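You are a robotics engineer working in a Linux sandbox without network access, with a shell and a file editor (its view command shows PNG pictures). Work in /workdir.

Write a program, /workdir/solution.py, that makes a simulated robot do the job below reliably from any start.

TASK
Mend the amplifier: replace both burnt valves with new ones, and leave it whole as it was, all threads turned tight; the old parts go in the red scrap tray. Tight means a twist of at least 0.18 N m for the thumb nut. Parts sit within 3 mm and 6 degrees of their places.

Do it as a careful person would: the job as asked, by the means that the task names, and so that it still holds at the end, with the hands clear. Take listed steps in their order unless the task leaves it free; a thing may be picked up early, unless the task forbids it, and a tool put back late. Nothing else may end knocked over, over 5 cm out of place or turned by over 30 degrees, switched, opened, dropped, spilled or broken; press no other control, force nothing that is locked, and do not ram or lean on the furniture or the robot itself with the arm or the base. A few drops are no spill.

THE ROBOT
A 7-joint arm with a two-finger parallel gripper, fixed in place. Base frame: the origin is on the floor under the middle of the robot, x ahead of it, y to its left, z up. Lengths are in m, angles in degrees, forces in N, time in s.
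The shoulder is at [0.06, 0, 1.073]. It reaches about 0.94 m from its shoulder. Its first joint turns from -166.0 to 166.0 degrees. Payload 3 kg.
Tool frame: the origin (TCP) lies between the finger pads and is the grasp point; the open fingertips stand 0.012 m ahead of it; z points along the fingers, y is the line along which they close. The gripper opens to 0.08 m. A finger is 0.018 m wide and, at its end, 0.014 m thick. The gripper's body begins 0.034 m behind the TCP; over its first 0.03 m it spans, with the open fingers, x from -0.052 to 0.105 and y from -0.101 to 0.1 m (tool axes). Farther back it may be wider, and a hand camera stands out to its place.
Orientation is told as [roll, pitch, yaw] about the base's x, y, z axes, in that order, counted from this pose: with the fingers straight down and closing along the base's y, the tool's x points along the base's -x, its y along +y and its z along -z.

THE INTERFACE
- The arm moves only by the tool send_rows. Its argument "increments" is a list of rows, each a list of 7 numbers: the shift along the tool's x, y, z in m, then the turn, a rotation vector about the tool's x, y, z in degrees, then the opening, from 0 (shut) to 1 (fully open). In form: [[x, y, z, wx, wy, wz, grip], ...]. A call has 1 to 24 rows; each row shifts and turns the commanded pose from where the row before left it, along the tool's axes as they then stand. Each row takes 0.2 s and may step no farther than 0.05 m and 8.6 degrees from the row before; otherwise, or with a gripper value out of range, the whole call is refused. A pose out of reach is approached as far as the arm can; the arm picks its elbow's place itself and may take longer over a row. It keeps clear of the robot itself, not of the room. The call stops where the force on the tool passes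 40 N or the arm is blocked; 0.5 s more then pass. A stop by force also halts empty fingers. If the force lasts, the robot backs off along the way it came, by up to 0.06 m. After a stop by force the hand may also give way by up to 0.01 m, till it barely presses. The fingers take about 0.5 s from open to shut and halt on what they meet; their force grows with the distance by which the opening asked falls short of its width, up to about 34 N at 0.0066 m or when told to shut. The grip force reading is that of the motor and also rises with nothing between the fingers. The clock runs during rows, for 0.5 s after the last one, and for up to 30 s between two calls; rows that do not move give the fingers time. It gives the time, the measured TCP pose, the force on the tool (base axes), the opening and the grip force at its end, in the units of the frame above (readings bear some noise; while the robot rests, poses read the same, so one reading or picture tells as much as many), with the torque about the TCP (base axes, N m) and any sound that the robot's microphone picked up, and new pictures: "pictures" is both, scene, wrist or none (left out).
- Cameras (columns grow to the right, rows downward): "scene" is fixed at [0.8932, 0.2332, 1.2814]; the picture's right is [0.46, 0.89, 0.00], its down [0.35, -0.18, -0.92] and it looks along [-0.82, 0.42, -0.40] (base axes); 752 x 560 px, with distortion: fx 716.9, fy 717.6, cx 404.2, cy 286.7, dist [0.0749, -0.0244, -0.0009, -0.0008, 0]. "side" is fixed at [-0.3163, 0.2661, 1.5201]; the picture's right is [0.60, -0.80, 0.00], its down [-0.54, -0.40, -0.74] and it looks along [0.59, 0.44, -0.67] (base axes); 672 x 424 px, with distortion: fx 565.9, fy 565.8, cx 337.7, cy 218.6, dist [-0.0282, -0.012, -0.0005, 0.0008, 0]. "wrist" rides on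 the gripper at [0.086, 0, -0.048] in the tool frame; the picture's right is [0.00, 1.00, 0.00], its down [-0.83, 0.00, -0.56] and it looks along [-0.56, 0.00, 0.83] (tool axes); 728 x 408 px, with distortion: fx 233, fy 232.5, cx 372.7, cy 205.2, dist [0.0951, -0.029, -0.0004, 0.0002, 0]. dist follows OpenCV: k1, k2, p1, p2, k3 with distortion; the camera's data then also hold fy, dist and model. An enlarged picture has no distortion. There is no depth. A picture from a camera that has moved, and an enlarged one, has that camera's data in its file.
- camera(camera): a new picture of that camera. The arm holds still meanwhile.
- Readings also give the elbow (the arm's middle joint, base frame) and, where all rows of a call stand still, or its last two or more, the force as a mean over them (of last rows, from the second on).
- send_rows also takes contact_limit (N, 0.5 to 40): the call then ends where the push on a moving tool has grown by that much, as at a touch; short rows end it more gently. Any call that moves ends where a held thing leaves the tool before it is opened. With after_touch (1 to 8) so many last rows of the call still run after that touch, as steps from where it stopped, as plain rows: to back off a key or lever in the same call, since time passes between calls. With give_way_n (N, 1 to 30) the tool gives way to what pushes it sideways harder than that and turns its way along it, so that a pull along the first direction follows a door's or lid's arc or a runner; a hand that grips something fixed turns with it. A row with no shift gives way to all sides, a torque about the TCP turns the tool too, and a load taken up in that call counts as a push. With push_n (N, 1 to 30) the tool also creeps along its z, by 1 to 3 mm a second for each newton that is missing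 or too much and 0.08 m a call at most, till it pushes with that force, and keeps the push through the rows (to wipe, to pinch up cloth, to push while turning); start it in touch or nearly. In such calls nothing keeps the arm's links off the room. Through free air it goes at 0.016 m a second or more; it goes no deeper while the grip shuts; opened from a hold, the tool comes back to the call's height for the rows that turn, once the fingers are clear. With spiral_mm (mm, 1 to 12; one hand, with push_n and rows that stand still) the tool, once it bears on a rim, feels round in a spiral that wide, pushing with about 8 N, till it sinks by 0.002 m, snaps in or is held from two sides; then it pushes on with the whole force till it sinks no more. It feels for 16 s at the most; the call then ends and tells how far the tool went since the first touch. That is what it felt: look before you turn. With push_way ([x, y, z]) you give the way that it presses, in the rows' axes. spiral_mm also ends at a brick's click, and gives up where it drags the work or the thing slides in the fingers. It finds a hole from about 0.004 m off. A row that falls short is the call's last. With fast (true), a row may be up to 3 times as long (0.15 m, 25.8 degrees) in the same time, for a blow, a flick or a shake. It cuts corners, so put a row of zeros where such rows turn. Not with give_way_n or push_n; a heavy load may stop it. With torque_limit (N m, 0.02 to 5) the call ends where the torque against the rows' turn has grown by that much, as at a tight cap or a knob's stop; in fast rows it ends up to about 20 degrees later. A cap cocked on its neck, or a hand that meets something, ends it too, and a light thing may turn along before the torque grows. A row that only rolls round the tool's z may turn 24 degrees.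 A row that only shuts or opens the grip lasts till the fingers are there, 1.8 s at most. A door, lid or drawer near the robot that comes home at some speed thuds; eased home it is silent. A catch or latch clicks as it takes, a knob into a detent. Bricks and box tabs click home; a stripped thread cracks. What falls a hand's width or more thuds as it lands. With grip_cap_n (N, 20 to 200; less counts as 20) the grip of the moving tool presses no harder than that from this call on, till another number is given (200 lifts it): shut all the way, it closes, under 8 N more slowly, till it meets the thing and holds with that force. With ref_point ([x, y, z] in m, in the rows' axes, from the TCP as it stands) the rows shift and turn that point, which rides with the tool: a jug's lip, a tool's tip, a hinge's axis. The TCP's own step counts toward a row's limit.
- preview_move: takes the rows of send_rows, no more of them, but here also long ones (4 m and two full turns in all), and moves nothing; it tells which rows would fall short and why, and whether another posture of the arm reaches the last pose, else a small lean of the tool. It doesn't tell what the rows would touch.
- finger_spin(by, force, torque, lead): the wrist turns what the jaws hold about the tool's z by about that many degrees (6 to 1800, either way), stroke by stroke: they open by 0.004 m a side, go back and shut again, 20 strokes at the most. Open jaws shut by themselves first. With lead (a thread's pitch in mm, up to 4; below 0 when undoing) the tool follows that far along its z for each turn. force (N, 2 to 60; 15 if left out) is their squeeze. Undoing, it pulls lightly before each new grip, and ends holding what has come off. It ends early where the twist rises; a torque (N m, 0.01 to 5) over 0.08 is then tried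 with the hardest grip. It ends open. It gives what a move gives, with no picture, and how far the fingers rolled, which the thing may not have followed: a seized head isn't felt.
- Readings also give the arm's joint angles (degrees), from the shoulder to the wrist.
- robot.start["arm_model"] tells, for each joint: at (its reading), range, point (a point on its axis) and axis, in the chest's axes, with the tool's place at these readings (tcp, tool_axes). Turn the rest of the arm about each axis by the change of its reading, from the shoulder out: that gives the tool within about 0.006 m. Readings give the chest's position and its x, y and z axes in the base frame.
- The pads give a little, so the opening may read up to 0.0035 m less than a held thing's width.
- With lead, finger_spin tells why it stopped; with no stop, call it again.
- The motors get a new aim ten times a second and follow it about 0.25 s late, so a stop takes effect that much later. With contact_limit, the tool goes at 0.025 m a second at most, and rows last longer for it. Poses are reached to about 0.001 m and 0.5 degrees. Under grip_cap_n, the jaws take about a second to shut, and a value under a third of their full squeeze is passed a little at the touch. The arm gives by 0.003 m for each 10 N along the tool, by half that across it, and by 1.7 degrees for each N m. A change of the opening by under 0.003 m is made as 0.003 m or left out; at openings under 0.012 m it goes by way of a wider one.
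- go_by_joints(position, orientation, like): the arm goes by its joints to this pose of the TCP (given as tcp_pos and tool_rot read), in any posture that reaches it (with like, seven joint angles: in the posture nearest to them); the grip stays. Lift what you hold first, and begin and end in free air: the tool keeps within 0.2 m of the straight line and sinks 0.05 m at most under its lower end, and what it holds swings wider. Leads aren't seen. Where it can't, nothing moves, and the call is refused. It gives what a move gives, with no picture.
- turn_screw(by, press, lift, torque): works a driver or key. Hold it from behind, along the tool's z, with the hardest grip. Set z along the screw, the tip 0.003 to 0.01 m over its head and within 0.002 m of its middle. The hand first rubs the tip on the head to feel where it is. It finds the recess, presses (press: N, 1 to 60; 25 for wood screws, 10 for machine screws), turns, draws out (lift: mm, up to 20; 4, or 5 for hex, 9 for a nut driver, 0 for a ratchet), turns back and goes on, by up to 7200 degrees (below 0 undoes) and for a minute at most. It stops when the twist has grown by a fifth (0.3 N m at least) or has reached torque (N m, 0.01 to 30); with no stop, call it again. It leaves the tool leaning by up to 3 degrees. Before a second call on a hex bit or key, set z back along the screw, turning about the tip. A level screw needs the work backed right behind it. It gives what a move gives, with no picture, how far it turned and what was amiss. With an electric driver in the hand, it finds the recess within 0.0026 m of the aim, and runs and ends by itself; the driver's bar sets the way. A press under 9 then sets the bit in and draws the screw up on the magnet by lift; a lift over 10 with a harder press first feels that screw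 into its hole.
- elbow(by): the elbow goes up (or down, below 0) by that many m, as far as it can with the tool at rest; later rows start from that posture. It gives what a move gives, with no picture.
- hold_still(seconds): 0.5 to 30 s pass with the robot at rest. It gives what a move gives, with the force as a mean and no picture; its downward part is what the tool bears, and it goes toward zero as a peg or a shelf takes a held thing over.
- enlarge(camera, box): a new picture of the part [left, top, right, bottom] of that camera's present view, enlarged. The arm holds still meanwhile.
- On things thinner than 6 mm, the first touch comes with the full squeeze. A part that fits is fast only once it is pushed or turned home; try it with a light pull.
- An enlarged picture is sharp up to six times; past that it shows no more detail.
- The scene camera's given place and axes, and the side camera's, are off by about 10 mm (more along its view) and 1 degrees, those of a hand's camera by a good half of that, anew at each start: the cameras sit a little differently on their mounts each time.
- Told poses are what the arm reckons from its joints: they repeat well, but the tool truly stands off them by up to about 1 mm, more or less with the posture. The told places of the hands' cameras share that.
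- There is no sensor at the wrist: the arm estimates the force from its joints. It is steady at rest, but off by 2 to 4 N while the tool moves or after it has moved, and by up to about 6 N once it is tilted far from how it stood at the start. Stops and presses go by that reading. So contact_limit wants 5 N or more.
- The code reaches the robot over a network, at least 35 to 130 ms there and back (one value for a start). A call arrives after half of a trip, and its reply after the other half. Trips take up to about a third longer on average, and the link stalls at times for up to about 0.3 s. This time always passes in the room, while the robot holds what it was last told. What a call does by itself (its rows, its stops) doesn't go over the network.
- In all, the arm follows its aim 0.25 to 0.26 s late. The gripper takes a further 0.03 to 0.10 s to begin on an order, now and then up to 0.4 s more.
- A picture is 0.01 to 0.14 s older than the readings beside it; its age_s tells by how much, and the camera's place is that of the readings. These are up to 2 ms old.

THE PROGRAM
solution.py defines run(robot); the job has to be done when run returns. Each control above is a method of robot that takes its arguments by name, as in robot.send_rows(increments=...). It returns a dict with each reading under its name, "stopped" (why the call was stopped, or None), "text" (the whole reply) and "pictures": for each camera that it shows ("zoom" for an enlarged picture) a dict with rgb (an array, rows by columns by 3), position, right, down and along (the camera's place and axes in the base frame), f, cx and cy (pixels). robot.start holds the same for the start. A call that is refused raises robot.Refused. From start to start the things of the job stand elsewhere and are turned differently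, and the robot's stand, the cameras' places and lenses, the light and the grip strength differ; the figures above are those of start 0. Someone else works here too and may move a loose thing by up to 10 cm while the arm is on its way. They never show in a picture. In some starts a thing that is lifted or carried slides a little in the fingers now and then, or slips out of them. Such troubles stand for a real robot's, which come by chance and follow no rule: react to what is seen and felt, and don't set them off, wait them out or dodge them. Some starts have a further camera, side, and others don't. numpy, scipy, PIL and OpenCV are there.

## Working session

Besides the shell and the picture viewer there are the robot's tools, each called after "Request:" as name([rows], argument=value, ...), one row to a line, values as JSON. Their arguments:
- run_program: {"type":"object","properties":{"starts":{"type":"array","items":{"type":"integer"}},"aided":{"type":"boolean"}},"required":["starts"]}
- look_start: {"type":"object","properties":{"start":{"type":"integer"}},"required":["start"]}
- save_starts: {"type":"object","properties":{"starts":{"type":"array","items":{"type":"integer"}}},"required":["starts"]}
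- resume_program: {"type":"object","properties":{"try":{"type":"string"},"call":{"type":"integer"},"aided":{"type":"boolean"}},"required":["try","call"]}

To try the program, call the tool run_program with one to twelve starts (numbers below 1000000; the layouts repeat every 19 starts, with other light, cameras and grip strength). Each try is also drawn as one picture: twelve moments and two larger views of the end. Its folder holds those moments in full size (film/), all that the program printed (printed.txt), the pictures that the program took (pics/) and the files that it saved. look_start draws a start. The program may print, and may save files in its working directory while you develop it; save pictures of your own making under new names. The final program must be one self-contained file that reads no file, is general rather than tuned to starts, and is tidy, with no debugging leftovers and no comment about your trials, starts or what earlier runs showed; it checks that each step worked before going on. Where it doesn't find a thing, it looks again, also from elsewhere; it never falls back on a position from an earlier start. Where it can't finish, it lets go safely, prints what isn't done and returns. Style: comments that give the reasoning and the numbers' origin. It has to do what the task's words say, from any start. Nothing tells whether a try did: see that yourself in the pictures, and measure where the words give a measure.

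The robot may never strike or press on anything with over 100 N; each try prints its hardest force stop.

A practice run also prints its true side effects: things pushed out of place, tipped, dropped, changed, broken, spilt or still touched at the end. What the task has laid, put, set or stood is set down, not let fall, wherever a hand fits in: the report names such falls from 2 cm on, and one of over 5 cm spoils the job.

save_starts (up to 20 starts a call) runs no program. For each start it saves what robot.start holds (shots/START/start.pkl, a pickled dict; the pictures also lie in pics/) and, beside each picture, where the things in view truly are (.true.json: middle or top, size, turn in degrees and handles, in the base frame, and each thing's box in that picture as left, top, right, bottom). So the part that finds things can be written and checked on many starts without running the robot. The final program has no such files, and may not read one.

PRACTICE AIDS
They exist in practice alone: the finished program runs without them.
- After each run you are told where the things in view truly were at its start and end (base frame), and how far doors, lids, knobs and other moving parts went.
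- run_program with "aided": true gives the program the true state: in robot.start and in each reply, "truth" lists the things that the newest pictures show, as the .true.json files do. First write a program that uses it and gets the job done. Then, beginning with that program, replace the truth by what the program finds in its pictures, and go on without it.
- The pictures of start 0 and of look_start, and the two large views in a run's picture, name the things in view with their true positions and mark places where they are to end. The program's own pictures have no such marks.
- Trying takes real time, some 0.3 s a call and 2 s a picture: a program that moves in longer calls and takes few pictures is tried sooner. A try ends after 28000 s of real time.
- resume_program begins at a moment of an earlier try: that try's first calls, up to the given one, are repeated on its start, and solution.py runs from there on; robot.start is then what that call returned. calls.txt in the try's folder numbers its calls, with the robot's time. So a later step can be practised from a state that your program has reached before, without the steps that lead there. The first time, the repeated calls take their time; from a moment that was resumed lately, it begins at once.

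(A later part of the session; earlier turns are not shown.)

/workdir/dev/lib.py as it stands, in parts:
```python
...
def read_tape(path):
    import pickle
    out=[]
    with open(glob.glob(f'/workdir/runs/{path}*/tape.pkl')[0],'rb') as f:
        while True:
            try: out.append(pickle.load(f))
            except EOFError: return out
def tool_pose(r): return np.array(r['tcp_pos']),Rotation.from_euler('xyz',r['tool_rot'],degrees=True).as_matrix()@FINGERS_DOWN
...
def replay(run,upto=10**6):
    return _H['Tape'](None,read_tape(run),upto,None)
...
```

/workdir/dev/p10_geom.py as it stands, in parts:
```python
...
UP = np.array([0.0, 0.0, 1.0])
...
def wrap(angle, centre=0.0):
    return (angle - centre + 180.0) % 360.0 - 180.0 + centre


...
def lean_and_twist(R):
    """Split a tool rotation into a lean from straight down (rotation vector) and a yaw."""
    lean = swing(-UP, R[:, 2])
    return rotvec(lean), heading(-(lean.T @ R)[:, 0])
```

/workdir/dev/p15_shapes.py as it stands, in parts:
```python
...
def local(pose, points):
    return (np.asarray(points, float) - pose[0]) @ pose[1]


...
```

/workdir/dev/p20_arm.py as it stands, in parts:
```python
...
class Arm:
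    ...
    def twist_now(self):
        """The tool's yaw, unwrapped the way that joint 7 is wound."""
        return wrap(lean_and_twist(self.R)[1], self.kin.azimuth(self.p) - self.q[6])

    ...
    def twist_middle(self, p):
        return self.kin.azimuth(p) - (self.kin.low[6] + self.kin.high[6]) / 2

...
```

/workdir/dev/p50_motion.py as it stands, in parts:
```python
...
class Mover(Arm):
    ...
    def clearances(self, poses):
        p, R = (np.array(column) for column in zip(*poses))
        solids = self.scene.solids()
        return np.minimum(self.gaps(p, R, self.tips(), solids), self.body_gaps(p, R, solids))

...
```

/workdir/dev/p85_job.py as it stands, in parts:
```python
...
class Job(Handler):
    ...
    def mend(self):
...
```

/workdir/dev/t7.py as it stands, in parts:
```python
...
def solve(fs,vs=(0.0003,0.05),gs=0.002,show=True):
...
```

Request:
run_program(starts=[39,42,43,44,45,46,47,48], aided=true)

```text
start 39: the program ran to its end; ended at 348 s after 95 calls; force stops 0; side effects: amp burnt1 is still touched; picture: runs/022_start39/film.png
truly, at the start (base frame, m): retainer bar middle [0.562, 0.477, 0.874], turned -45.0 degrees; power valve middle [0.88, 0.284, 0.755], turned 129.0 degrees; power valve middle [0.796, 0.255, 0.755], turned 36.0 degrees; thumb nut middle [0.562, 0.477, 0.885], turned -45.0 degrees; burnt valve middle [0.535, 0.504, 0.829], turned -45.0 degrees; burnt valve middle [0.589, 0.45, 0.829], turned -45.0 degrees; red scrap tray top [0.693, 0.179, 0.744], turned 140.0 degrees
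truly, at the end (base frame, m): retainer bar middle [0.439, 0.396, 0.744], turned -165.0 degrees; power valve middle [0.88, 0.284, 0.755], turned 129.0 degrees; power valve middle [0.796, 0.255, 0.755], turned 36.0 degrees; thumb nut middle [0.386, 0.492, 0.747], turned -147.0 degrees; burnt valve middle [0.664, 0.206, 0.76], turned -41.0 degrees; burnt valve middle [0.589, 0.449, 0.875], turned -45.0 degrees; red scrap tray top [0.693, 0.179, 0.744], turned 140.0 degrees; amplifier chassis middle [0.587, 0.502, 0.815], turned -45.0 degrees; leaflet middle [0.789, 0.569, 0.882], turned -46.0 degrees; valve holder middle [0.79, 0.346, 0.752], turned -59.0 degrees; scrap tray middle [0.693, 0.179, 0.756], turned -40.0 degrees; duster middle [0.4, 0.819, 0.757], its own corners [[0.311, 0.814, 0.741], [0.344, 0.753, 0.75], [0.493, 0.885, 0.741], [0.378, 0.901, 0.742]], 26% lying open
^^^^^^^^^
  File "solution.py", line 1590, in persist
    return step(*arguments)
  File "solution.py", line 1646, in scrap
    self.put(lambda: self.tray_places(name), "tray")
    ~~~~~~~~^^^^^^^^^^^^^^^^^^^^^^^^^^^^^^^^^^^^^^^^
  File "solution.py", line 1551, in put
    p, R = self.carry(goals, onto)
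           ~~~~~~~~~~^^^^^^^^^^^^^
  File "solution.py", line 1534, in carry
    self.travel(p + HOVER * UP, R)
    ~~~~~~~~~~~^^^^^^^^^^^^^^^^^^^
  File "solution.py", line 1023, in travel
    raise GiveUp("there is no free way for the arm")
<run_path>.GiveUp: there is no free way for the arm

start 42: the program ran to its end; ended at 740 s after 278 calls; force stops 0; side effects: none; picture: runs/022_start42/film.png
truly, at the start (base frame, m): retainer bar middle [0.527, 0.513, 0.874], turned -45.0 degrees; power valve middle [0.433, 0.475, 0.755], turned 170.0 degrees; power valve middle [0.83, 0.349, 0.755], turned -147.0 degrees; thumb nut middle [0.527, 0.513, 0.885], turned -45.0 degrees; burnt valve middle [0.5, 0.54, 0.829], turned -45.0 degrees; burnt valve middle [0.554, 0.486, 0.829], turned -45.0 degrees; red scrap tray top [0.628, 0.25, 0.744], turned 141.0 degrees; amplifier chassis middle [0.551, 0.537, 0.815], turned -45.0 degrees
truly, at the end (base frame, m): retainer bar middle [0.526, 0.512, 0.874], turned -45.0 degrees; power valve middle [0.5, 0.539, 0.829], turned -45.0 degrees; power valve middle [0.554, 0.486, 0.829], turned -45.0 degrees; thumb nut middle [0.527, 0.513, 0.885], turned -78.0 degrees; burnt valve middle [0.66, 0.229, 0.76], turned -40.0 degrees; burnt valve middle [0.602, 0.281, 0.76], turned -37.0 degrees; red scrap tray top [0.628, 0.25, 0.744], turned 141.0 degrees; amplifier chassis middle [0.551, 0.537, 0.815], turned -45.0 degrees; leaflet middle [0.731, 0.624, 0.882], turned -45.0 degrees; scrap tray middle [0.628, 0.25, 0.756], turned -39.0 degrees; duster middle [0.364, 0.854, 0.757], its own corners [[0.276, 0.849, 0.741], [0.309, 0.788, 0.75], [0.458, 0.921, 0.741], [0.343, 0.937, 0.742]], 26%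 lying open; valve holder middle [0.758, 0.355, 0.752], turned -45.0 degrees

start 43: the program ran to its end; ended at 797 s after 290 calls; force stops 1, the hardest at 40 N; side effects: none; picture: runs/022_start43/film.png
truly, at the start (base frame, m): retainer bar middle [0.103, 0.654, 0.874], turned -45.0 degrees; power valve middle [0.431, 0.473, 0.755], turned -153.0 degrees; power valve middle [0.38, 0.535, 0.755], turned -4.0 degrees; thumb nut middle [0.103, 0.654, 0.885], turned -45.0 degrees; burnt valve middle [0.076, 0.681, 0.829], turned -45.0 degrees; burnt valve middle [0.129, 0.627, 0.829], turned -45.0 degrees; red scrap tray top [0.217, 0.366, 0.744], turned 140.0 degrees; bridge pickup middle [0.477, 0.336, 0.761], turned 45.0 degrees; large pickup ring middle [0.428, 0.286, 0.757], turned 45.0 degrees; neck pickup middle [0.523, 0.381, 0.761], turned 45.0 degrees; valve holder middle [0.327, 0.498, 0.752], turned -45.0 degrees; parts board middle [0.436, 0.295, 0.749], turned -45.0 degrees; small pickup ring middle [0.38, 0.238, 0.757], turned 45.0 degrees; switch washer middle [0.311, 0.235, 0.756], turned -45.0 degrees; scrap tray middle [0.217, 0.366, 0.756], turned -40.0 degrees; switch nut middle [0.348, 0.198, 0.758], turned -45.0 degrees
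truly, at the end (base frame, m): retainer bar middle [0.103, 0.653, 0.874], turned -45.0 degrees; power valve middle [0.076, 0.681, 0.829], turned -44.0 degrees; power valve middle [0.129, 0.627, 0.829], turned -43.0 degrees; thumb nut middle [0.103, 0.654, 0.885], turned -86.0 degrees; burnt valve middle [0.186, 0.392, 0.76], turned -95.0 degrees; burnt valve middle [0.247, 0.34, 0.76], turned 91.0 degrees; red scrap tray top [0.217, 0.366, 0.744], turned 140.0 degrees; amplifier chassis middle [0.127, 0.679, 0.815], turned -45.0 degrees; leaflet middle [0.351, 0.725, 0.882], turned -45.0 degrees; scrap tray middle [0.217, 0.366, 0.756], turned -40.0 degrees; valve holder middle [0.327, 0.498, 0.752], turned -46.0 degrees; duster middle [-0.06, 0.996, 0.757], its own corners [[-0.149, 0.991, 0.741], [-0.115, 0.929, 0.75], [0.034, 1.062, 0.741], [-0.081, 1.078, 0.742]], 26% lying open

start 44: the program ran to its end; ended at 379 s after 127 calls; force stops 0; side effects: amp valve1 is still touched; picture: runs/022_start44/film.png
truly, at the start (base frame, m): retainer bar middle [0.244, 0.583, 0.874], turned -45.0 degrees; power valve middle [0.444, 0.376, 0.755], turned -141.0 degrees; power valve middle [0.6, 0.408, 0.755], turned 115.0 degrees; thumb nut middle [0.244, 0.583, 0.885], turned -45.0 degrees; burnt valve middle [0.217, 0.61, 0.829], turned -45.0 degrees; burnt valve middle [0.271, 0.556, 0.829], turned -45.0 degrees; red scrap tray top [0.372, 0.292, 0.744], turned 137.0 degrees
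truly, at the end (base frame, m): retainer bar middle [0.099, 0.523, 0.744], turned -105.0 degrees; power valve middle [0.444, 0.376, 0.755], turned -141.0 degrees; power valve middle [0.195, 0.427, 0.8], turned -54.0 degrees; thumb nut middle [0.057, 0.608, 0.747], turned -22.0 degrees; burnt valve middle [0.404, 0.268, 0.76], turned -45.0 degrees; burnt valve middle [0.34, 0.318, 0.76], turned -35.0 degrees; red scrap tray top [0.372, 0.292, 0.744], turned 137.0 degrees; amplifier chassis middle [0.269, 0.608, 0.815], turned -45.0 degrees; scrap tray middle [0.372, 0.292, 0.756], turned -43.0 degrees; valve holder middle [0.475, 0.426, 0.752], turned -45.0 degrees; switch washer middle [0.453, 0.164, 0.756], turned -45.0 degrees; leaflet middle [0.474, 0.671, 0.882], turned -45.0 degrees; small pickup ring middle [0.521, 0.168, 0.757], turned 45.0 degrees; large pickup ring middle [0.569, 0.216, 0.757], turned 45.0 degrees; parts board middle [0.578, 0.224, 0.749], turned -45.0 degrees
me for name in NEW if name not in self.seated])
  File "solution.py", line 1690, in stand_one_up
    self.stand_in_holder()
    ~~~~~~~~~~~~~~~~~~~~^^
  File "solution.py", line 1670, in stand_in_holder
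    if abs(self.feel_in(*self.carry(self.hole_places), SPIGOT_LENGTH, 8)) < 0.004:
                         ~~~~~~~~~~^^^^^^^^^^^^^^^^^^
  File "solution.py", line 1534, in carry
    self.travel(p + HOVER * UP, R)
    ~~~~~~~~~~~^^^^^^^^^^^^^^^^^^^
  File "solution.py", line 1023, in travel
    raise GiveUp("there is no free way for the arm")
<run_path>.GiveUp: there is no free way for the arm

start 45: the program ran to its end; ended at 281 s after 70 calls; force stops 0; side effects: none; picture: runs/022_start45/film.png
truly, at the start (base frame, m): retainer bar middle [0.315, 0.513, 0.874], turned -45.0 degrees; power valve middle [0.588, 0.299, 0.755], turned -63.0 degrees; power valve middle [0.555, 0.354, 0.793], turned -71.0 degrees; thumb nut middle [0.315, 0.513, 0.885], turned -45.0 degrees; burnt valve middle [0.288, 0.54, 0.829], turned -45.0 degrees; burnt valve middle [0.342, 0.486, 0.829], turned -45.0 degrees; red scrap tray top [0.44, 0.238, 0.744], turned 141.0 degrees; amplifier chassis middle [0.339, 0.537, 0.815], turned -45.0 degrees
truly, at the end (base frame, m): retainer bar middle [0.352, 0.558, 0.798], turned -45.0 degrees; power valve middle [0.588, 0.299, 0.755], turned -63.0 degrees; power valve middle [0.555, 0.354, 0.793], turned -71.0 degrees; thumb nut middle [0.128, 0.537, 0.747], turned -18.0 degrees; burnt valve middle [0.288, 0.539, 0.829], turned -45.0 degrees; burnt valve middle [0.341, 0.486, 0.829], turned -45.0 degrees; red scrap tray top [0.44, 0.238, 0.744], turned 141.0 degrees; amplifier chassis middle [0.339, 0.537, 0.815], turned -45.0 degrees; leaflet middle [0.583, 0.566, 0.882], turned -46.0 degrees; valve holder middle [0.544, 0.386, 0.752], turned -71.0 degrees; scrap tray middle [0.44, 0.238, 0.756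], turned -39.0 degrees; duster middle [0.152, 0.854, 0.757], its own corners [[0.063, 0.849, 0.741], [0.097, 0.788, 0.75], [0.246, 0.921, 0.741], [0.131, 0.937, 0.742]], 26% lying open
bar: it slipped in the fingers
, in run
    Job(robot).mend()
    ~~~~~~~~~~~~~~~^^
  File "solution.py", line 1798, in mend
    self.persist(self.take_bar_off)
    ~~~~~~~~~~~~^^^^^^^^^^^^^^^^^^^
  File "solution.py", line 1590, in persist
    return step(*arguments)
  File "solution.py", line 1626, in take_bar_off
    self.take(self.choose("bar", BAR_GRASPS, [(self.scene.poses["bar"], 0)], goals))
              ~~~~~~~~~~~^^^^^^^^^^^^^^^^^^^^^^^^^^^^^^^^^^^^^^^^^^^^^^^^^^^^^^^^^^
  File "solution.py", line 1603, in choose
    raise GiveUp(f"there is no room to move {name}")
<run_path>.GiveUp: there is no room to move bar

start 46: the program ran to its end; ended at 873 s after 344 calls; force stops 0; side effects: none; picture: runs/022_start46/film.png
truly, at the start (base frame, m): retainer bar middle [0.492, 0.548, 0.874], turned -45.0 degrees; power valve middle [0.735, 0.332, 0.755], turned 45.0 degrees; power valve middle [0.807, 0.353, 0.755], turned -171.0 degrees; thumb nut middle [0.491, 0.548, 0.885], turned -45.0 degrees; burnt valve middle [0.465, 0.575, 0.829], turned -45.0 degrees; burnt valve middle [0.518, 0.521, 0.829], turned -45.0 degrees; red scrap tray top [0.614, 0.275, 0.744], turned 129.0 degrees
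truly, at the end (base frame, m): retainer bar middle [0.491, 0.547, 0.874], turned 135.0 degrees; power valve middle [0.464, 0.575, 0.829], turned -43.0 degrees; power valve middle [0.518, 0.521, 0.829], turned -44.0 degrees; thumb nut middle [0.491, 0.548, 0.885], turned -90.0 degrees; burnt valve middle [0.645, 0.248, 0.76], turned -53.0 degrees; burnt valve middle [0.59, 0.309, 0.76], turned -5.0 degrees; red scrap tray top [0.614, 0.275, 0.744], turned 129.0 degrees; amplifier chassis middle [0.516, 0.573, 0.815], turned -45.0 degrees; leaflet middle [0.695, 0.659, 0.882], turned -45.0 degrees; scrap tray middle [0.614, 0.275, 0.756], turned -51.0 degrees; valve holder middle [0.719, 0.415, 0.752], turned -47.0 degrees; duster middle [0.329, 0.889, 0.757], its own corners [[0.24, 0.885, 0.741], [0.273, 0.823, 0.75], [0.423, 0.956, 0.741], [0.308, 0.972, 0.742]], 26% lying open

start 47: the program ran to its end; ended at 944 s after 396 calls; force stops 3, the hardest at 45 N; side effects: none; picture: runs/022_start47/film.png
truly, at the start (base frame, m): retainer bar middle [0.103, 0.654, 0.874], turned -45.0 degrees; power valve middle [0.427, 0.496, 0.755], turned -153.0 degrees; power valve middle [0.321, 0.445, 0.755], turned -118.0 degrees; thumb nut middle [0.103, 0.654, 0.885], turned -45.0 degrees; burnt valve middle [0.076, 0.681, 0.829], turned -45.0 degrees; burnt valve middle [0.129, 0.627, 0.829], turned -45.0 degrees; red scrap tray top [0.227, 0.369, 0.744], turned 140.0 degrees
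truly, at the end (base frame, m): retainer bar middle [0.103, 0.656, 0.874], turned -45.0 degrees; power valve middle [0.076, 0.684, 0.829], turned -44.0 degrees; power valve middle [0.129, 0.629, 0.829], turned -45.0 degrees; thumb nut middle [0.103, 0.656, 0.885], turned 76.0 degrees; burnt valve middle [0.256, 0.34, 0.76], turned -42.0 degrees; burnt valve middle [0.202, 0.403, 0.76], turned 120.0 degrees; red scrap tray top [0.227, 0.369, 0.744], turned 140.0 degrees; amplifier chassis middle [0.128, 0.681, 0.815], turned -46.0 degrees; leaflet middle [0.309, 0.76, 0.882], turned -46.0 degrees; scrap tray middle [0.227, 0.369, 0.756], turned -40.0 degrees; duster middle [-0.06, 0.996, 0.757], its own corners [[-0.149, 0.991, 0.741], [-0.115, 0.929, 0.75], [0.034, 1.062, 0.741], [-0.081, 1.078, 0.742]], 26% lying open; valve holder middle [0.351, 0.505, 0.752], turned -54.0 degrees
nut: it slipped in the fingers
nut: it slipped in the fingers
old 0: it is not where it was
old 0: it is not where it was
new 0: a finger met something on its way down

start 48: the program ran to its end; ended at 471 s after 190 calls; force stops 1, the hardest at 40 N; side effects: amp valve0 is still touched; picture: runs/022_start48/film.png
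truly, at the start (base frame, m): retainer bar middle [0.685, 0.34, 0.874], turned -90.0 degrees; power valve middle [0.789, 0.104, 0.755], turned -10.0 degrees; power valve middle [0.73, 0.015, 0.755], turned -94.0 degrees; thumb nut middle [0.685, 0.34, 0.885], turned -90.0 degrees; burnt valve middle [0.685, 0.378, 0.829], turned -90.0 degrees; burnt valve middle [0.685, 0.302, 0.829], turned -90.0 degrees; red scrap tray top [0.581, 0.05, 0.744], turned 91.0 degrees; scrap tray middle [0.581, 0.05, 0.756], turned -89.0 degrees; switch washer middle [0.536, -0.104, 0.756], turned -90.0 degrees; switch nut middle [0.536, -0.156, 0.758], turned -90.0 degrees; small pickup ring middle [0.587, -0.15, 0.757], turned 0.0 degrees; switch tip middle [0.536, -0.2, 0.756], turned -90.0 degrees
truly, at the end (base frame, m): retainer bar middle [0.554, 0.25, 0.744], turned -150.0 degrees; power valve middle [0.789, 0.106, 0.8], turned -10.0 degrees; power valve middle [0.685, 0.378, 0.829], turned -90.0 degrees; thumb nut middle [0.57, 0.49, 0.747], turned -82.0 degrees; burnt valve middle [0.58, 0.011, 0.76], turned -90.0 degrees; burnt valve middle [0.585, 0.092, 0.76], turned -79.0 degrees; red scrap tray top [0.581, 0.05, 0.744], turned 91.0 degrees; valve holder middle [0.698, 0.109, 0.752], turned -92.0 degrees; leaflet middle [0.916, 0.213, 0.882], turned -90.0 degrees; scrap tray middle [0.581, 0.05, 0.756], turned -89.0 degrees; amplifier chassis middle [0.72, 0.34, 0.815], turned -90.0 degrees; neck pickup middle [0.789, -0.15, 0.761], turned 0.0 degrees; bridge pickup middle [0.725, -0.15, 0.761], turned 0.0 degrees; parts board middle [0.667, -0.15, 0.749], turned -90.0 degrees; large pickup ring middle [0.655, -0.15, 0.757], turned 0.0 degrees; small pickup ring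 middle [0.587, -0.15, 0.757], turned 0.0 degrees
nut: it slipped in the fingers
38, in plug_in
    name = self.stand_one_up([name for name in NEW if name not in self.seated])
  File "solution.py", line 1693, in stand_one_up
    self.put(lambda: [(clearing.goal, 0)])
    ~~~~~~~~^^^^^^^^^^^^^^^^^^^^^^^^^^^^^^
  File "solution.py", line 1551, in put
    p, R = self.carry(goals, onto)
           ~~~~~~~~~~^^^^^^^^^^^^^
  File "solution.py", line 1534, in carry
    self.travel(p + HOVER * UP, R)
    ~~~~~~~~~~~^^^^^^^^^^^^^^^^^^^
  File "solution.py", line 1023, in travel
    raise GiveUp("there is no free way for the arm")
<run_path>.GiveUp: there is no free way for the arm
```

```bash
cd /workdir/dev; echo ==47; W=200 ./lg 022_start47 40 150 | grep -vE "spot|TOUCH"; echo ==45;  W=200 ./lg 022_start45 52 | grep -v "^@[0-9]*  "
```

```text
==47
@40 examine new 1 0.7314 [0.4271,0.4962,0.754] 127.1138
@40 PLAN nut 2.1207 [0.0,0.0,0.0148] [0.0,0.0,-1.0] 0.026 goal [-0.0844,0.6582,0.7465]
@43 confirm nut 0.8832 [-0.0027,-0.1602,0.1013] 0.0
@45 lower [-0.3909,-0.081,-0.2128]
#47 finger by=-1800 force=20 torque=1.0 lead=-0.8 t136 [0.1028,0.6541,0.8943] [0,0,-55] F [-2,0,-1] Tz 0.19 o 0.0394 0 q [39,48,56,100,-46,58,-192]  fingers rolled: -890.0 strokes: 6
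#48 finger by=-1800 force=20 torque=1.0 lead=-0.8 t206 [0.1024,0.6539,0.8979] [0,0,-55] F [-1,0,-2] Tz -0.11 o 0.0403 0 q [38,49,59,100,-48,60,-192]  fingers rolled: -900.0 strokes: 6
#49 finger by=-1800 force=20 torque=1.0 lead=-0.8 t250 [0.1023,0.6537,0.9049] [0,0,-54] F [-3,0,-2] Tz -0.14 o 0.0254 18 q [38,48,59,100,-48,61,-192] it has come off its thread and is still held finge
#52 send_r 22r t257 [-0.0699,0.6577,0.8374] [0,0,175] F [-1,0,-2] Tz -0.27 o 0.0 24 q [71,45,35,97,-34,48,-54] stopped in row 19: the held thing left the tool
@52 MISHAP nut: it slipped in the fingers
@59 examine nut 0.0759 [-0.0637,0.6537,0.8306] 175.1
@65 examine nut 0.6743 [-0.0557,0.6564,0.7468] -45.1127
@65 PLAN nut 3.9298 [0.0,0.0,0.0148] [0.0,0.0,-1.0] 0.026 goal [-0.0844,0.6582,0.7465]
@67 confirm nut 0.4248 [-0.1744,0.3942,0.0162] 0.0
@69 lower [-0.0369,0.3325,0.182]
#71 finger by=-1800 force=20 torque=1.0 lead=-0.8 t291 [-0.0566,0.6544,0.7554] [-2,0,92] F [-1,2,0] Tz -0.11 o 0.0387 0 q [97,47,4,98,-8,35,14] the force on the tool passed its limit at 45 N (the read
#72 finger by=-1800 force=20 torque=1.0 lead=-0.8 t294 [-0.0563,0.6546,0.7565] [-2,0,101] F [-2,0,-1] Tz -0.04 o 0.0236 18 q [95,47,5,98,-10,35,7] the force on the tool passed its limit at 40 N (the r
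#75 send_r 9r t299 [-0.0838,0.6595,0.7988] [0,0,165] F [-1,1,-2] Tz -0.11 o 0.0 23 q [84,46,21,96,-22,42,-50] stopped in row 9: the held thing left the tool
@75 MISHAP nut: it slipped in the fingers
@82 examine nut 0.1658 [-0.0876,0.6562,0.792] 165.1
@88 examine nut 0.7045 [-0.0812,0.6581,0.7467] -45.1127
@88 PLAN nut 3.8057 [0.0,0.0,0.0148] [0.0,0.0,-1.0] 0.026 goal [-0.0844,0.6582,0.7465]
@90 confirm nut 0.7114 [0.4052,-0.1044,-0.0372] -0.0
@92 lower [0.1549,-0.163,-0.5686]
#94 finger by=-1800 force=20 torque=1.0 lead=-0.8 t324 [-0.0817,0.6583,0.7551] [0,0,-68] F [-4,0,3] Tz -0.09 o 0.0239 19 q [69,58,39,93,-48,46,-164] the force on the tool passed its limit at 40 N (the
@101 lower [-0.3175,-0.0453,-0.6115]
@103 PLAN bar 1.0029 [0.0,0.0,0.0138] [0.0,0.0,-1.0] 0.032 goal [-0.0531,0.5621,0.7465]
@105 confirm bar 0.983 [0.3673,2.3579,-0.3913] -0.6463
@107 lower [-0.161,-0.0991,-0.9202]
@113 lower [0.3766,0.5075,1.4885]
@115 PLAN old 0 4.2809 [0.0,0.0,0.054] [0.342,0.0,-0.9397] 0.0286 goal [0.2558,0.3404,0.7709]
@117 confirm old 0 0.2592 [0.8125,0.4221,0.0175] 0.0
@117 MISHAP old 0: it is not where it was
@124 examine old 0 0.4207 [0.0762,0.6869,0.8275] -135.1127
@124 PLAN old 0 4.2825 [0.0,0.0,0.054] [0.342,0.0,-0.9397] 0.0286 goal [0.2558,0.3404,0.7709]
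@126 confirm old 0 0.1794 [0.0859,0.1828,0.0012] 0.0
@126 MISHAP old 0: it is not where it was
@132 examine old 0 0.4897 [0.0767,0.6845,0.8276] -135.1127
@132 PLAN old 0 4.3165 [0.0,0.0,0.054] [0.342,0.0,-0.9397] 0.0286 goal [0.2558,0.3404,0.7709]
@134 confirm old 0 0.5218 [1.1457,-0.0674,0.0585] 0.0
@136 lower [-0.1847,0.2133,0.5085]
#138 send_r 4r t390 [0.0776,0.685,0.8977] [0,-20,0] F [-2,0,-2] Tz -0.08 o 0.0276 31 q [110,38,-21,94,-9,52,99]  heard: pop
@142 confirm tray 1.0 [-0.454,-0.1105,-0.0643] -0.0939
@144 lower [0.197,0.186,-1.2583]
@146 PLAN old 1 4.0826 [0.0,0.0,0.056] [0.1736,0.0,-0.9848] 0.0286 goal [0.1943,0.392,0.7708]
@149 confirm old 1 0.3781 [-0.1195,1.5822,0.0092] -0.0
==45
@54 confirm bar 0.993 [-0.0233,0.1985,-0.1662] -0.0394
@56 lower [-1.4272,0.5277,-0.3699]
#58 send_r 4r t269 [0.3147,0.5125,0.9261] [0,0,135] F [1,-2,0] Tz 0.02 o 0.0 23 q [47,16,17,122,-7,43,-66] stopped in row 4: the held thing left the tool
@58 MISHAP bar: it slipped in the fingers
@64 examine bar 0.3099 [0.3143,0.5092,0.9203] -45.613
@66 spot bar 0.0267 [0.3526,0.3441,0.7463]
@66 spot bar 0.0249 [0.3682,0.3625,0.7463]
@66 spot bar 0.0205 [0.3398,0.3286,0.7463]
@66 spot bar 1.0 [0.3516,0.5577,0.8003]
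@70 examine bar 0.9874 [0.3529,0.5581,0.8003] -44.8492
@70 Traceback (most recent call last):
@70 <run_path>.GiveUp: there is no room to move bar
@70 
```

```bash
cd /workdir/dev; cat > slips.py <<'E'
from lib import *
# true in-hand pose at every picture taken while the jaws are shut on something
for run in sys.argv[1:]:
    t=read_tape(run); last=None; print(run)
    for n,(name,k,r) in enumerate(t):
        if n and name not in('camera','enlarge') and 'tcp_pos' in r: last=r
        elif n and last and last['grasp_force']>10 and r.get('truth'):
            T=tool_pose(last)
            c=min(r['truth'],key=lambda x:np.linalg.norm(np.array(x.get('centre',[9,9,9]))-T[0]))
            print('  ',n,c['name'],np.round(1000*local(T,c['centre']),1),'yaw',c['yaw'],'tilt',c.get('tilt'),'tool',last['tool_rot'],'o',last['opening'],last['grasp_force'])
E
python3 slips.py 022_start47 022_start48 022_start43
```

```text
022_start47
   99 thumb nut [-0.8  0.   5. ] yaw 142.0 tilt 0 tool [0.1, -0.1, 165.1] o 0.0236 29.9
   111 retainer bar [-0.3 -0.2  9.6] yaw -45.0 tilt 0 tool [0.2, -0.2, 134.7] o 0.031 30.6
   141 burnt valve [10.2 -0.3 22.2] yaw -14.0 tilt 60 tool [-0.1, 39.8, 49.9] o 0.0276 30.9
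   142 burnt valve [10.2 -0.3 22.2] yaw -14.0 tilt 60 tool [-0.1, 39.8, 49.9] o 0.0276 30.9
   155 burnt valve [ 4.8  0.1 25.2] yaw -132.0 tilt 61 tool [0.0, 50.4, 49.5] o 0.0282 31.4
   156 burnt valve [ 4.8  0.1 25.2] yaw -132.0 tilt 61 tool [0.0, 50.4, 49.5] o 0.0282 31.4
   171 power valve [11.8 -5.4  1.4] yaw -44.0 tilt 92 tool [-2.0, 0.7, -177.4] o 0.0735 30.8
   191 power valve [-19.4  -0.6  10.2] yaw -96.0 tilt 0 tool [0.7, 69.9, -61.2] o 0.0276 30.9
   207 power valve [ 0.3 -0.2 27.4] yaw -45.0 tilt 0 tool [-0.3, 0.2, 149.4] o 0.0276 31.1
   247 power valve [11.6 -5.5  0.8] yaw 169.0 tilt 93 tool [-2.4, 0.7, -176.7] o 0.0738 31.3
   267 power valve [-8.9 -0.4  4.1] yaw -134.0 tilt 0 tool [-0.2, 69.8, -167.0] o 0.0279 30.8
   288 power valve [ 4.9 -0.3 24.8] yaw -45.0 tilt 1 tool [-0.2, -10.5, 89.8] o 0.0276 31.3
   317 retainer bar [0.  0.  7.9] yaw -45.0 tilt 1 tool [-0.2, 0.0, 134.9] o 0.031 31.0
   335 thumb nut [-1.1  0.   5.9] yaw 112.0 tilt 0 tool [-0.1, 0.0, 134.8] o 0.0236 31.1
022_start48
   75 thumb nut [1.2 0.4 6.8] yaw -82.0 tilt 1 tool [-0.1, -0.1, 120.3] o 0.0234 37.5
   87 retainer bar [ 0.3 -1.1  9.9] yaw -150.0 tilt 1 tool [-0.1, 0.2, 30.3] o 0.0308 38.0
   101 burnt valve [12.5 -0.3 20.3] yaw -63.0 tilt 60 tool [-0.2, 30.2, 1.1] o 0.0276 38.6
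   102 burnt valve [12.5 -0.3 20.3] yaw -63.0 tilt 60 tool [-0.2, 30.2, 1.1] o 0.0276 38.6
   114 burnt valve [ 9.3 -0.4 23. ] yaw -151.0 tilt 60 tool [-0.4, 40.0, 0.5] o 0.0273 37.4
   115 burnt valve [ 9.3 -0.4 23. ] yaw -151.0 tilt 60 tool [-0.4, 40.0, 0.5] o 0.0273 37.4
   130 power valve [10.8  1.4  4.5] yaw 101.0 tilt 93 tool [0.2, 2.4, 179.6] o 0.0273 38.6
   152 power valve [-19.   -0.5  10.8] yaw -51.0 tilt 0 tool [-0.2, 70.0, -62.0] o 0.0273 37.8
   167 power valve [-2.8 -1.  27.1] yaw -90.0 tilt 0 tool [-0.2, 10.0, 45.2] o 0.0276 37.6
022_start43
   53 thumb nut [0.3 0.1 6.9] yaw -18.0 tilt 0 tool [-0.1, 0.1, 165.6] o 0.0252 37.0
   66 retainer bar [-0.1  0.3  8. ] yaw -105.0 tilt 1 tool [0.0, 0.2, 75.4] o 0.0309 39.2
   79 burnt valve [-10.4   0.   19.4] yaw 50.0 tilt 60 tool [0.1, -30.0, -129.7] o 0.0282 38.8
   80 burnt valve [-10.4   0.   19.4] yaw 50.0 tilt 60 tool [0.1, -30.0, -129.7] o 0.0282 38.8
   92 burnt valve [ 8.5  0.5 22.1] yaw -131.0 tilt 60 tool [0.5, 40.1, 49.1] o 0.0282 39.1
   93 burnt valve [ 8.5  0.5 22.1] yaw -131.0 tilt 60 tool [0.5, 40.1, 49.1] o 0.0282 39.1
   108 power valve [18.2 -0.1  0.6] yaw -26.0 tilt 93 tool [0.2, -2.2, 75.3] o 0.0306 38.9
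   129 power valve [-19.2  -0.2   9.2] yaw 169.0 tilt 1 tool [-0.4, 70.0, 179.3] o 0.0272 39.0
   150 power valve [-4.6  1.  25.8] yaw -44.0 tilt 0 tool [0.1, 9.9, 90.0] o 0.0275 39.0
   174 power valve [-6.3  4.4  1.5] yaw 9.0 tilt 92 tool [1.8, -0.9, 40.2] o 0.0724 39.0
   196 power valve [-18.2   0.4   9.3] yaw 147.0 tilt 0 tool [-0.9, 70.0, 178.9] o 0.0275 38.8
   214 power valve [-4.6 -0.5 25.8] yaw -43.0 tilt 1 tool [-0.1, 9.8, 0.5] o 0.0275 38.9
   241 retainer bar [-0.8 -0.5  9.3] yaw -45.0 tilt 0 tool [-0.2, -0.1, 134.9] o 0.0309 39.4
   259 thumb nut [-0.6  0.2  6.4] yaw -49.0 tilt 0 tool [0.3, -0.1, 135.4] o 0.0252 39.5
```

```bash
cd /workdir/dev; echo ==47; W=200 ./lg 022_start47 225 400 | grep -vE "spot|TOUCH|push"; echo ==48;  W=200 ./lg 022_start48 40 | grep -E "MISH|left the|limit|examine nut|finger"; echo ==43; W=200 ./lg 022_start43 40 | grep -E "MISH|left the|limit|spiral|finger"; for s in 42 46; do echo ==$s; W=200 ./lg 022_start$s 40 | grep -E "MISH|left the|limit|spiral|finger|reach"; done; grep -h "heard" ../runs/022_start4[578]/log.txt | sed 's/.*heard/heard/' | sort | uniq -c; ALL=1 W=200 ./lg 022_start47 49 55;  ALL=1 W=200 ./lg 022_start45 57 60
```

```text
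==47
@225 examine new 1 0.651 [0.0769,0.6845,0.8276] -135.1127
@225 PLAN new 0 5.3157 [-0.003,-0.0089,0.0367] [1.0,-0.0,-0.0] 0.0741 goal [0.0541,0.4987,0.7542]
@227 confirm new 0 0.7712 [-0.3905,-0.4231,-0.0744] 0.1494
@229 lower [-0.0301,0.4491,22.5601]
@229 MISHAP new 0: a finger met something on its way down
@237 examine new 0 0.7644 [0.3208,0.4433,0.7538] -31.4461
@237 PLAN new 0 5.4775 [-0.003,-0.0089,0.0367] [1.0,-0.0,-0.0] 0.0741 goal [0.0523,0.4987,0.7542]
@240 confirm new 0 0.9024 [-0.5032,-0.2561,-0.0255] 0.0884
@242 lower [-0.34,0.0453,-0.5334]
@249 lower [0.1919,-0.1731,-1.1184]
@257 examine new 0 0.8172 [0.0556,0.4989,0.754] -106.321
@257 PLAN new 0 2.1965 [-0.0019,0.0,0.0407] [0.9397,0.0,-0.342] 0.0286 goal [0.3785,0.4776,0.7917]
@260 confirm new 0 0.4997 [0.1043,0.5733,-0.0004] 0.1733
@262 lower [-0.1415,0.4843,0.3662]
@269 lower [0.5805,-0.0958,13.9949]
@270 spiral [-7.0195,-0.2958,-0.1051]
@276 mark 0.8058 -0.0043 210 120 [0.3705,0.4776,0.7626]
@278 mark 0.8952 1.001 124 120 [0.3708,0.4766,0.7626]
@278 PLAN new 0 2.1565 [0.0,0.0,0.056] [-0.1228,-0.1228,-0.9848] 0.0286 goal [0.1298,0.6274,0.8275]
@282 confirm new 0 0.7957 [0.36,0.6256,-0.0383] 0.0
@284 lower [0.952,0.1299,-0.487]
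@290 lower [0.5894,0.7815,13.4885]
@291 spiral [-0.3106,1.8815,1.0885]
#298 send_r 1r t677 [0.1293,0.6301,0.8542] [0,-10,90] F [-2,-5,23] Tz 0.07 o 0.0276 31 q [82,29,2,116,1,25,-8]  heard: snap
@299 relaxed [0.1292,0.6301,0.8543] [-1.0,0.7,1.4]
@305 examine new 0 0.6418 [0.13,0.6303,0.8276] -135.1127
@309 examine bar 0.9872 [-0.0552,0.5602,0.7465] -45.3534
@309 PLAN bar 0.7214 [0.0,0.0,0.0138] [0.0,0.0,-1.0] 0.032 goal [0.103,0.6543,0.8765]
@311 confirm bar 0.9904 [0.2262,0.0884,0.0538] -0.0623
@313 lower [0.1417,0.0345,-0.1559]
@319 lower [0.1065,0.1587,19.6885]
@320 spiral [0.0065,1.5587,-0.5115]
@326 examine nut 0.6899 [-0.0852,0.6584,0.7467] 164.8873
@326 PLAN nut 1.6994 [0.0,0.0,0.0148] [0.0,0.0,-1.0] 0.026 goal [0.103,0.6543,0.8845]
@328 confirm nut 0.7246 [-0.0995,-0.2165,0.0287] -0.0
@330 lower [1.1382,0.2364,0.091]
@337 lower [-0.4935,0.3587,11.7885]
@338 spiral [0.6065,1.0587,5.9885]
#339 finger by=1800 force=20 torque=0.3 lead=0.8 t790 [0.102,0.6566,0.8948] [0,0,-36] F [0,-2,-1] Tz 0.02 o 0.0378 0 q [93,31,-8,102,6,47,119]  fingers rolled: 1070.0 strokes: 7
@339 spin [-0.9935,2.2587,3.4885]
#340 finger by=1800 force=20 torque=0.3 lead=0.8 t850 [0.1026,0.6562,0.8924] [0,0,-37] F [-1,0,1] Tz 0.04 o 0.0378 0 q [96,31,-11,102,7,47,119]  fingers rolled: 900.0 strokes: 6
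@340 spin [-0.3935,1.8587,1.0885]
#341 finger by=1800 force=20 torque=0.3 lead=0.8 t883 [0.103,0.6562,0.8918] [0,0,148] F [-2,0,0] Tz 0.1 o 0.0372 0 q [60,35,30,102,-22,49,-48] the twist at the wrist rose to the torque asked for finge
@341 spin [0.0065,1.8587,0.4885]
#372 finger by=1800 force=20 torque=0.3 lead=0.8 t920 [0.1026,0.6563,0.8916] [0,0,95] F [0,0,0] Tz -0.13 o 0.0375 0 q [68,33,21,102,-15,48,0] the twist at the wrist rose to the torque asked for finger
@372 spin [-0.3935,1.9587,0.2885]
==48
#46 finger by=-1800 force=20 torque=1.0 lead=-0.8 t132 [0.685,0.3407,0.8952] [0,0,-120] F [0,0,0] Tz 0.03 o 0.0395 0 q [-3,49,42,85,-36,60,-192]  fingers rolled: -870.0 strokes: 6
#47 finger by=-1800 force=20 torque=1.0 lead=-0.8 t204 [0.6851,0.3407,0.8982] [0,0,-120] F [0,0,0] Tz 0.02 o 0.0406 0 q [-3,48,42,85,-35,60,-193]  fingers rolled: -900.0 strokes: 6
#48 finger by=-1800 force=20 torque=1.0 lead=-0.8 t248 [0.6852,0.3408,0.9058] [1,0,-120] F [1,0,-1] Tz -0.12 o 0.0255 18 q [-3,47,42,85,-35,60,-193] it has come off its thread and is still held finger
#51 send_r 20r t254 [0.57,0.4909,0.8166] [0,0,120] F [0,-1,0] Tz -0.1 o 0.0 27 q [27,49,21,87,-21,48,-65] stopped in row 19: the held thing left the tool
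@51 MISHAP nut: it slipped in the fingers
@58 examine nut 0.097 [0.5689,0.492,0.8098] 120.0
@64 examine nut 0.7414 [0.5772,0.4824,0.7484] -89.8509
#70 finger by=-1800 force=20 torque=1.0 lead=-0.8 t282 [0.5764,0.4808,0.7541] [0,0,-143] F [0,0,1] Tz 0.03 o 0.0238 20 q [17,60,32,84,-38,48,-154] the force on the tool passed its limit at 40 N (the r
==43
#47 finger by=-1800 force=20 torque=1.0 lead=-0.8 t144 [0.1024,0.6539,0.894] [0,0,-55] F [3,-2,1] Tz -0.04 o 0.0394 0 q [41,46,54,100,-44,58,-193]  fingers rolled: -890.0 strokes: 6
#48 finger by=-1800 force=20 torque=1.0 lead=-0.8 t217 [0.1025,0.6539,0.8967] [1,0,-55] F [0,0,0] Tz -0.11 o 0.0405 0 q [38,48,58,100,-48,59,-191]  fingers rolled: -900.0 strokes: 6
#49 finger by=-1800 force=20 torque=1.0 lead=-0.8 t261 [0.1026,0.6534,0.9025] [0,0,-54] F [0,1,-1] Tz -0.12 o 0.0255 18 q [37,48,59,100,-48,60,-192] it has come off its thread and is still held finger
#68 send_r 7r contact=6.0 t290 [0.076,0.4993,0.7524] [0,0,75] F [3,1,2] Tz -0.03 o 0.0309 38 q [86,30,2,135,-3,15,16] stopped in row 7: the force on the tool passed its limit at 40 N (the readings are
@244 spiral [0.8023,-1.2333,0.9359]
#262 finger by=1800 force=20 torque=0.3 lead=0.8 t676 [0.1028,0.6541,0.8949] [0,-1,-35] F [2,0,0] Tz -0.09 o 0.0394 0 q [94,31,-8,102,5,48,119]  fingers rolled: 1070.0 strokes: 7
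#263 finger by=1800 force=20 torque=0.3 lead=0.8 t736 [0.1023,0.6542,0.8929] [0,-1,-36] F [0,1,1] Tz -0.07 o 0.0401 0 q [94,31,-8,102,5,48,118]  fingers rolled: 900.0 strokes: 6
#264 finger by=1800 force=20 torque=0.3 lead=0.8 t771 [0.1027,0.654,0.8917] [0,1,125] F [1,1,0] Tz -0.05 o 0.0391 0 q [63,34,26,101,-19,50,-27] the twist at the wrist rose to the torque asked for fing
==42
#44 finger by=-1800 force=20 torque=1.0 lead=-0.8 t141 [0.5279,0.5117,0.8961] [0,0,-104] F [0,-2,0] Tz 0.2 o 0.0392 0 q [14,46,42,91,-35,58,-189]  fingers rolled: -840.0 strokes: 6
#45 finger by=-1800 force=20 torque=1.0 lead=-0.8 t213 [0.5279,0.5119,0.899] [0,0,-94] F [0,-1,0] Tz 0.06 o 0.0392 0 q [10,48,48,90,-39,60,-197]  fingers rolled: -910.0 strokes: 6
#46 finger by=-1800 force=20 torque=1.0 lead=-0.8 t258 [0.5285,0.5122,0.906] [0,0,-94] F [2,0,-2] Tz 0.13 o 0.0256 18 q [10,48,49,90,-39,60,-197] it has come off its thread and is still held fingers r
#251 finger by=1800 force=20 torque=0.3 lead=0.8 t622 [0.5271,0.5125,0.8973] [-1,0,-76] F [0,0,-1] Tz 0.1 o 0.0392 0 q [56,37,-10,91,8,54,119]  fingers rolled: 1110.0 strokes: 7
#252 finger by=1800 force=20 torque=0.3 lead=0.8 t682 [0.5277,0.5132,0.8949] [-1,0,-76] F [0,0,0] Tz 0.06 o 0.0392 0 q [56,38,-10,91,8,54,119]  fingers rolled: 900.0 strokes: 6
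#253 finger by=1800 force=20 torque=0.3 lead=0.8 t715 [0.5273,0.5127,0.8945] [1,0,132] F [-1,-2,1] Tz 0.04 o 0.0396 0 q [25,41,28,91,-21,55,-72] the twist at the wrist rose to the torque asked for fin
==46
#82 finger by=-1800 force=20 torque=1.0 lead=-0.8 t208 [0.4907,0.5478,0.8939] [0,0,-95] F [0,0,-1] Tz -0.06 o 0.0396 0 q [16,48,45,90,-38,59,-192]  fingers rolled: -850.0 strokes: 6
#83 finger by=-1800 force=20 torque=1.0 lead=-0.8 t280 [0.4908,0.5473,0.8979] [0,0,-95] F [-1,1,1] Tz 0.02 o 0.0403 0 q [14,49,48,89,-40,60,-192]  fingers rolled: -900.0 strokes: 6
#84 finger by=-1800 force=20 torque=1.0 lead=-0.8 t323 [0.4908,0.548,0.9049] [0,0,-95] F [-1,-1,-2] Tz -0.01 o 0.0254 21 q [14,49,49,89,-40,62,-192] it has come off its thread and is still held finger
@183 spiral [0.2685,-4.0193,3.5717]
#285 finger by=1800 force=20 torque=0.3 lead=0.8 t720 [0.491,0.547,0.8925] [1,0,-66] F [0,0,0] Tz 0.07 o 0.0394 0 q [60,37,-9,92,6,51,114]  fingers rolled: 1100.0 strokes: 7
#286 finger by=1800 force=20 torque=0.3 lead=0.8 t780 [0.4911,0.5472,0.8897] [0,0,-66] F [-1,1,-1] Tz -0.02 o 0.0403 0 q [57,38,-6,91,5,51,116]  fingers rolled: 900.0 strokes: 6
#287 finger by=1800 force=20 torque=0.3 lead=0.8 t813 [0.4908,0.5476,0.8892] [0,0,127] F [1,0,-1] Tz -0.05 o 0.04 0 q [28,42,29,90,-23,54,-62] the twist at the wrist rose to the torque asked for finge
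      4 heard: pop
      3 heard: snap
#49 finger by=-1800 force=20 torque=1.0 lead=-0.8 t250 [0.1023,0.6537,0.9049] [0,0,-54] F [-3,0,-2] Tz -0.14 o 0.0254 18 q [38,48,59,100,-48,61,-192] it has come off its thread and is still held finge
#50 send_r 1r t251 [0.1022,0.6537,0.9047] [0,0,-54] F [-3,0,-2] Tz -0.14 o 0.0251 30 q [38,48,59,100,-48,61,-192] 
#51 send_r 4r t253 [0.1025,0.6534,0.9496] [0,0,-54] F [0,0,-3] Tz -0.11 o 0.0251 31 q [36,45,63,99,-45,64,-193] 
#52 send_r 22r t257 [-0.0699,0.6577,0.8374] [0,0,175] F [-1,0,-2] Tz -0.27 o 0.0 24 q [71,45,35,97,-34,48,-54] stopped in row 19: the held thing left the tool
@52 MISHAP nut: it slipped in the fingers
#53 send_r 1r t258 [-0.0704,0.6575,0.8377] [0,0,175] F [0,0,-1] Tz -0.15 o 0.0099 0 q [71,45,35,97,-34,48,-54] 
#54 send_r 4r t259 [-0.0703,0.6582,0.8823] [0,0,175] F [-1,1,-1] Tz -0.1 o 0.0099 0 q [69,41,38,98,-31,52,-56] 
#55 elbow by=0.021 t261 [-0.0704,0.6582,0.8822] [0,0,175] F [0,1,-1] Tz -0.12 o 0.0099 0 q [87,35,16,99,-13,48,-66] 
#57 send_r 1r grip_ca=40.0 t268 [0.3142,0.5128,0.8815] [0,0,135] F [1,-1,0] Tz 0.21 o 0.031 31 q [48,20,15,122,-9,38,-65] 
#58 send_r 4r t269 [0.3147,0.5125,0.9261] [0,0,135] F [1,-2,0] Tz 0.02 o 0.0 23 q [47,16,17,122,-7,43,-66] stopped in row 4: the held thing left the tool
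@58 MISHAP bar: it slipped in the fingers
#59 send_r 1r t270 [0.3147,0.5125,0.926] [0,0,135] F [1,-2,0] Tz 0.03 o 0.01 0 q [47,16,17,122,-7,43,-66] 
#60 send_r 4r t272 [0.3143,0.5122,0.9711] [0,0,135] F [0,-1,1] Tz -0.04 o 0.01 0 q [46,11,18,120,-5,49,-68] 
```

```bash
cd /workdir/dev; ALL=1 W=60 ./lg 022_start45 58 70 | grep enlarge | tr '\n' ' '; W=720 C=2 ./pv 022_start45 68 70; cat > t24.py <<'E'
from lib import *
import lib
lib.say=lambda *a,**k:None
for run in sys.argv[1:]:
    J=Job(replay(run)); last={}
    route=J.route
    def r2(p,R): last['g']=(p,R); return route(p,R)
    J.route=r2
    try: J.mend()
    except BaseException as e: print(run,e)
    p,R=last['g']; amp=J.scene.poses['amp']
    print('from',np.round(local(amp,J.p),3),np.round(lean_and_twist(J.R)[0]),round(J.twist_now()),'q',np.round(J.q),'to',np.round(local(amp,p),3),np.round(lean_and_twist(R)[0]),round(wrap(lean_and_twist(R)[1],J.twist_middle(p))),np.round(J.kin.solve(p,R)[0]))
    print(J.clearances([(J.p,J.R),(p,R)]))
    for detour in (0,1):
      for h in (0.13,0.28):
        height=J.scene.bench+h
        rise, fall = ((q + max(0, height - q[2]) * UP, turned) for q, turned in ((J.p,J.R), (p,R)))
        way=[rise, *map(J.at_ease, (rise, fall) if detour else ()), fall, (p,R)]
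        path=J.path(way,step=0.012,angle=6.0); f=J.clearances(path)
        print(detour,h,' '.join('X' if not np.isfinite(v) else '%d'%(v*1000) for v in f))
        bad=np.flatnonzero(~np.isfinite(f))
        if len(bad): print('    q',np.round(J.kin.solve(*path[bad[len(bad)//2]])[0]))
E
python3 t24.py 022_start39 022_start44 022_start48
```

```text
#62 enlarge wrist [160,24,492,210] #64 enlarge wrist [187,108,492,279] #66 enlarge wrist [120,19,613,295] #68 enlarge wrist [228,43,547,221] #70 enlarge wrist [257,109,562,279] 022_start39 there is no free way for the arm
from [ 0.039 -0.     0.158] [20.  0.  0.] 90 q [ 16.  35.  24. 104.   5.  32. -59.] to [ 0.345 -0.133  0.09 ] [ 30. -26.   0.] 230 [[  7.  36.   5. 110.  85.  21.  63.]]
[0.01261383 0.02070036]
0 0.13 12 25 28 30 30 30 30 30 30 30 30 30 30 30 30 30 30 30 X 30 30 30 30 30 30 30 30 30 30 30 30 27 20
    q [[   4.   29.   20.  117.   44.   14. -201.]]
0 0.28 16 18 19 20 22 28 30 30 30 30 30 30 30 30 30 30 30 30 30 30 30 30 30 30 30 30 30 30 30 30 X X X X X X X 30 30 30 30 30 30 30 30 30 30 30 30 30 30 30 30 28 20
    q [[ -41.   23.   58.  121.   11.   20. -201.]]
1 0.13 12 19 25 30 30 30 30 30 30 30 30 30 30 30 30 30 30 30 30 30 30 30 30 30 30 30 30 30 30 30 30 X X X X X 30 30 30 30 30 30 30 27 20
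    q [[ -17.   32.   31.  111.  -24.   43. -201.]]
1 0.28 16 18 19 20 22 28 30 30 30 30 30 30 30 30 30 30 30 30 30 30 30 30 30 30 30 30 30 30 30 30 30 30 30 30 30 30 30 30 30 30 30 X X X X X X X X X 30 30 30 30 30 30 30 30 30 30 30 30 30 30 30 28 20
    q [[ -41.   22.   56.  111.  -15.   47. -201.]]
022_start44 there is no free way for the arm
from [ 0.076 -0.166  0.064] [ 15. -16.   0.] 45 q [120.  23. -41. 159.  -5. -14.  44.] to [0.246 0.052 0.12 ] [50. 49.  0.] -45 [[ 30.  40.   2. 104.  66.  81.  35.]]
[0.03 0.03]
0 0.13 30 X 30 30 30 30 30 30 30 30 30 30 30 30 30 30 30 30 30 30 30 30 30 30 30 30 30 30 30 30 30 30 30 30 30
    q [[ 69.  12.  -3. 148. -95.   7. 111.]]
0 0.28 30 X 30 30 30 30 30 30 30 30 30 30 30 30 30 30 30 30 30 30 30 30 30 30 30 30 30 30 30 30 30 30 30 30 30 30 30 30 30 30 30 30 30 30 30 30 30 30 30 30 30 30 30 30 30 30 30 30 30 30
    q [[ 70.  12.  -4. 148. -94.   7. 111.]]
1 0.13 30 X 30 30 30 30 30 30 30 30 30 30 30 30 30 30 30 30 30 30 30 30 30 30 30 30 30 30 30 30 30 30 30 30 30 30 30 30 30 30 30 30 30 30 30
    q [[ 69.  12.  -3. 148. -95.   7. 111.]]
1 0.28 30 X 30 30 30 30 30 30 30 30 30 30 30 30 30 30 30 30 30 30 30 30 30 30 30 30 30 30 30 30 30 30 30 30 30 30 30 30 30 30 30 30 30 30 30 30 30 30 30 30 30 30 30 30 30 30 30 30 30 30 30 30 30 30 30 30 30 30 30 30
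    q [[ 70.  12.  -4. 148. -94.   7. 111.]]
nut: it slipped in the fingers
022_start48 there is no free way for the arm
from [0.242 0.11  0.065] [2. 0. 0.] -25 q [ 4. 54.  4. 75. -1. 50. 32.] to [ 0.02  -0.152  0.066] [ 0. -2.  0.] 245 [[  23.   29.   10.  123.  -14.   27. -201.]]
[0.0126611  0.02373714]
0 0.13 12 16 20 28 30 30 30 30 30 30 28 23 19 15 14 21 27 30 30 30 24 20 14 13 6 5 10 15 22 28 30 30 30 23 20 20 19 27 30 30 30 30 30 30 30 30 30 30 30 30 X X X X X X 30 23
    q [[  19.   24.   14.  124.  -13.   32. -201.]]
0 0.28 13 16 22 30 30 30 30 30 30 30 30 30 30 30 30 30 30 30 30 30 30 30 30 30 30 30 30 30 30 30 30 30 30 30 30 30 30 30 30 30 30 30 30 30 30 30 30 30 30 30 30 30 30 30 30 30 30 30 30 30 30 30 X X X X X X X X X X X X X X X X X X 30 23
    q [[  16.   15.   19.  123.   -9.   41. -201.]]
1 0.13 12 16 20 28 30 30 30 30 30 30 30 30 30 30 30 30 30 30 30 30 30 30 30 30 30 30 30 30 30 30 30 30 30 30 30 30 30 30 30 30 30 30 30 30 30 30 30 30 30 30 30 30 30 30 30 30 30 30 30 30 X X X X X X X 30 23
    q [[  19.   23.   15.  124.  -13.   33. -201.]]
1 0.28 13 16 22 30 30 30 30 30 30 30 30 30 30 30 30 30 30 30 30 30 30 30 30 30 30 30 30 30 30 30 30 30 30 30 30 30 30 30 30 30 30 30 30 30 30 30 30 30 30 30 30 30 30 30 30 30 30 30 30 30 30 30 30 30 30 30 30 30 30 30 30 30 X X X X X X X X X X X X X X X X X X X 30 23
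    q [[  16.   14.   18.  123.   -8.   42. -201.]]
```

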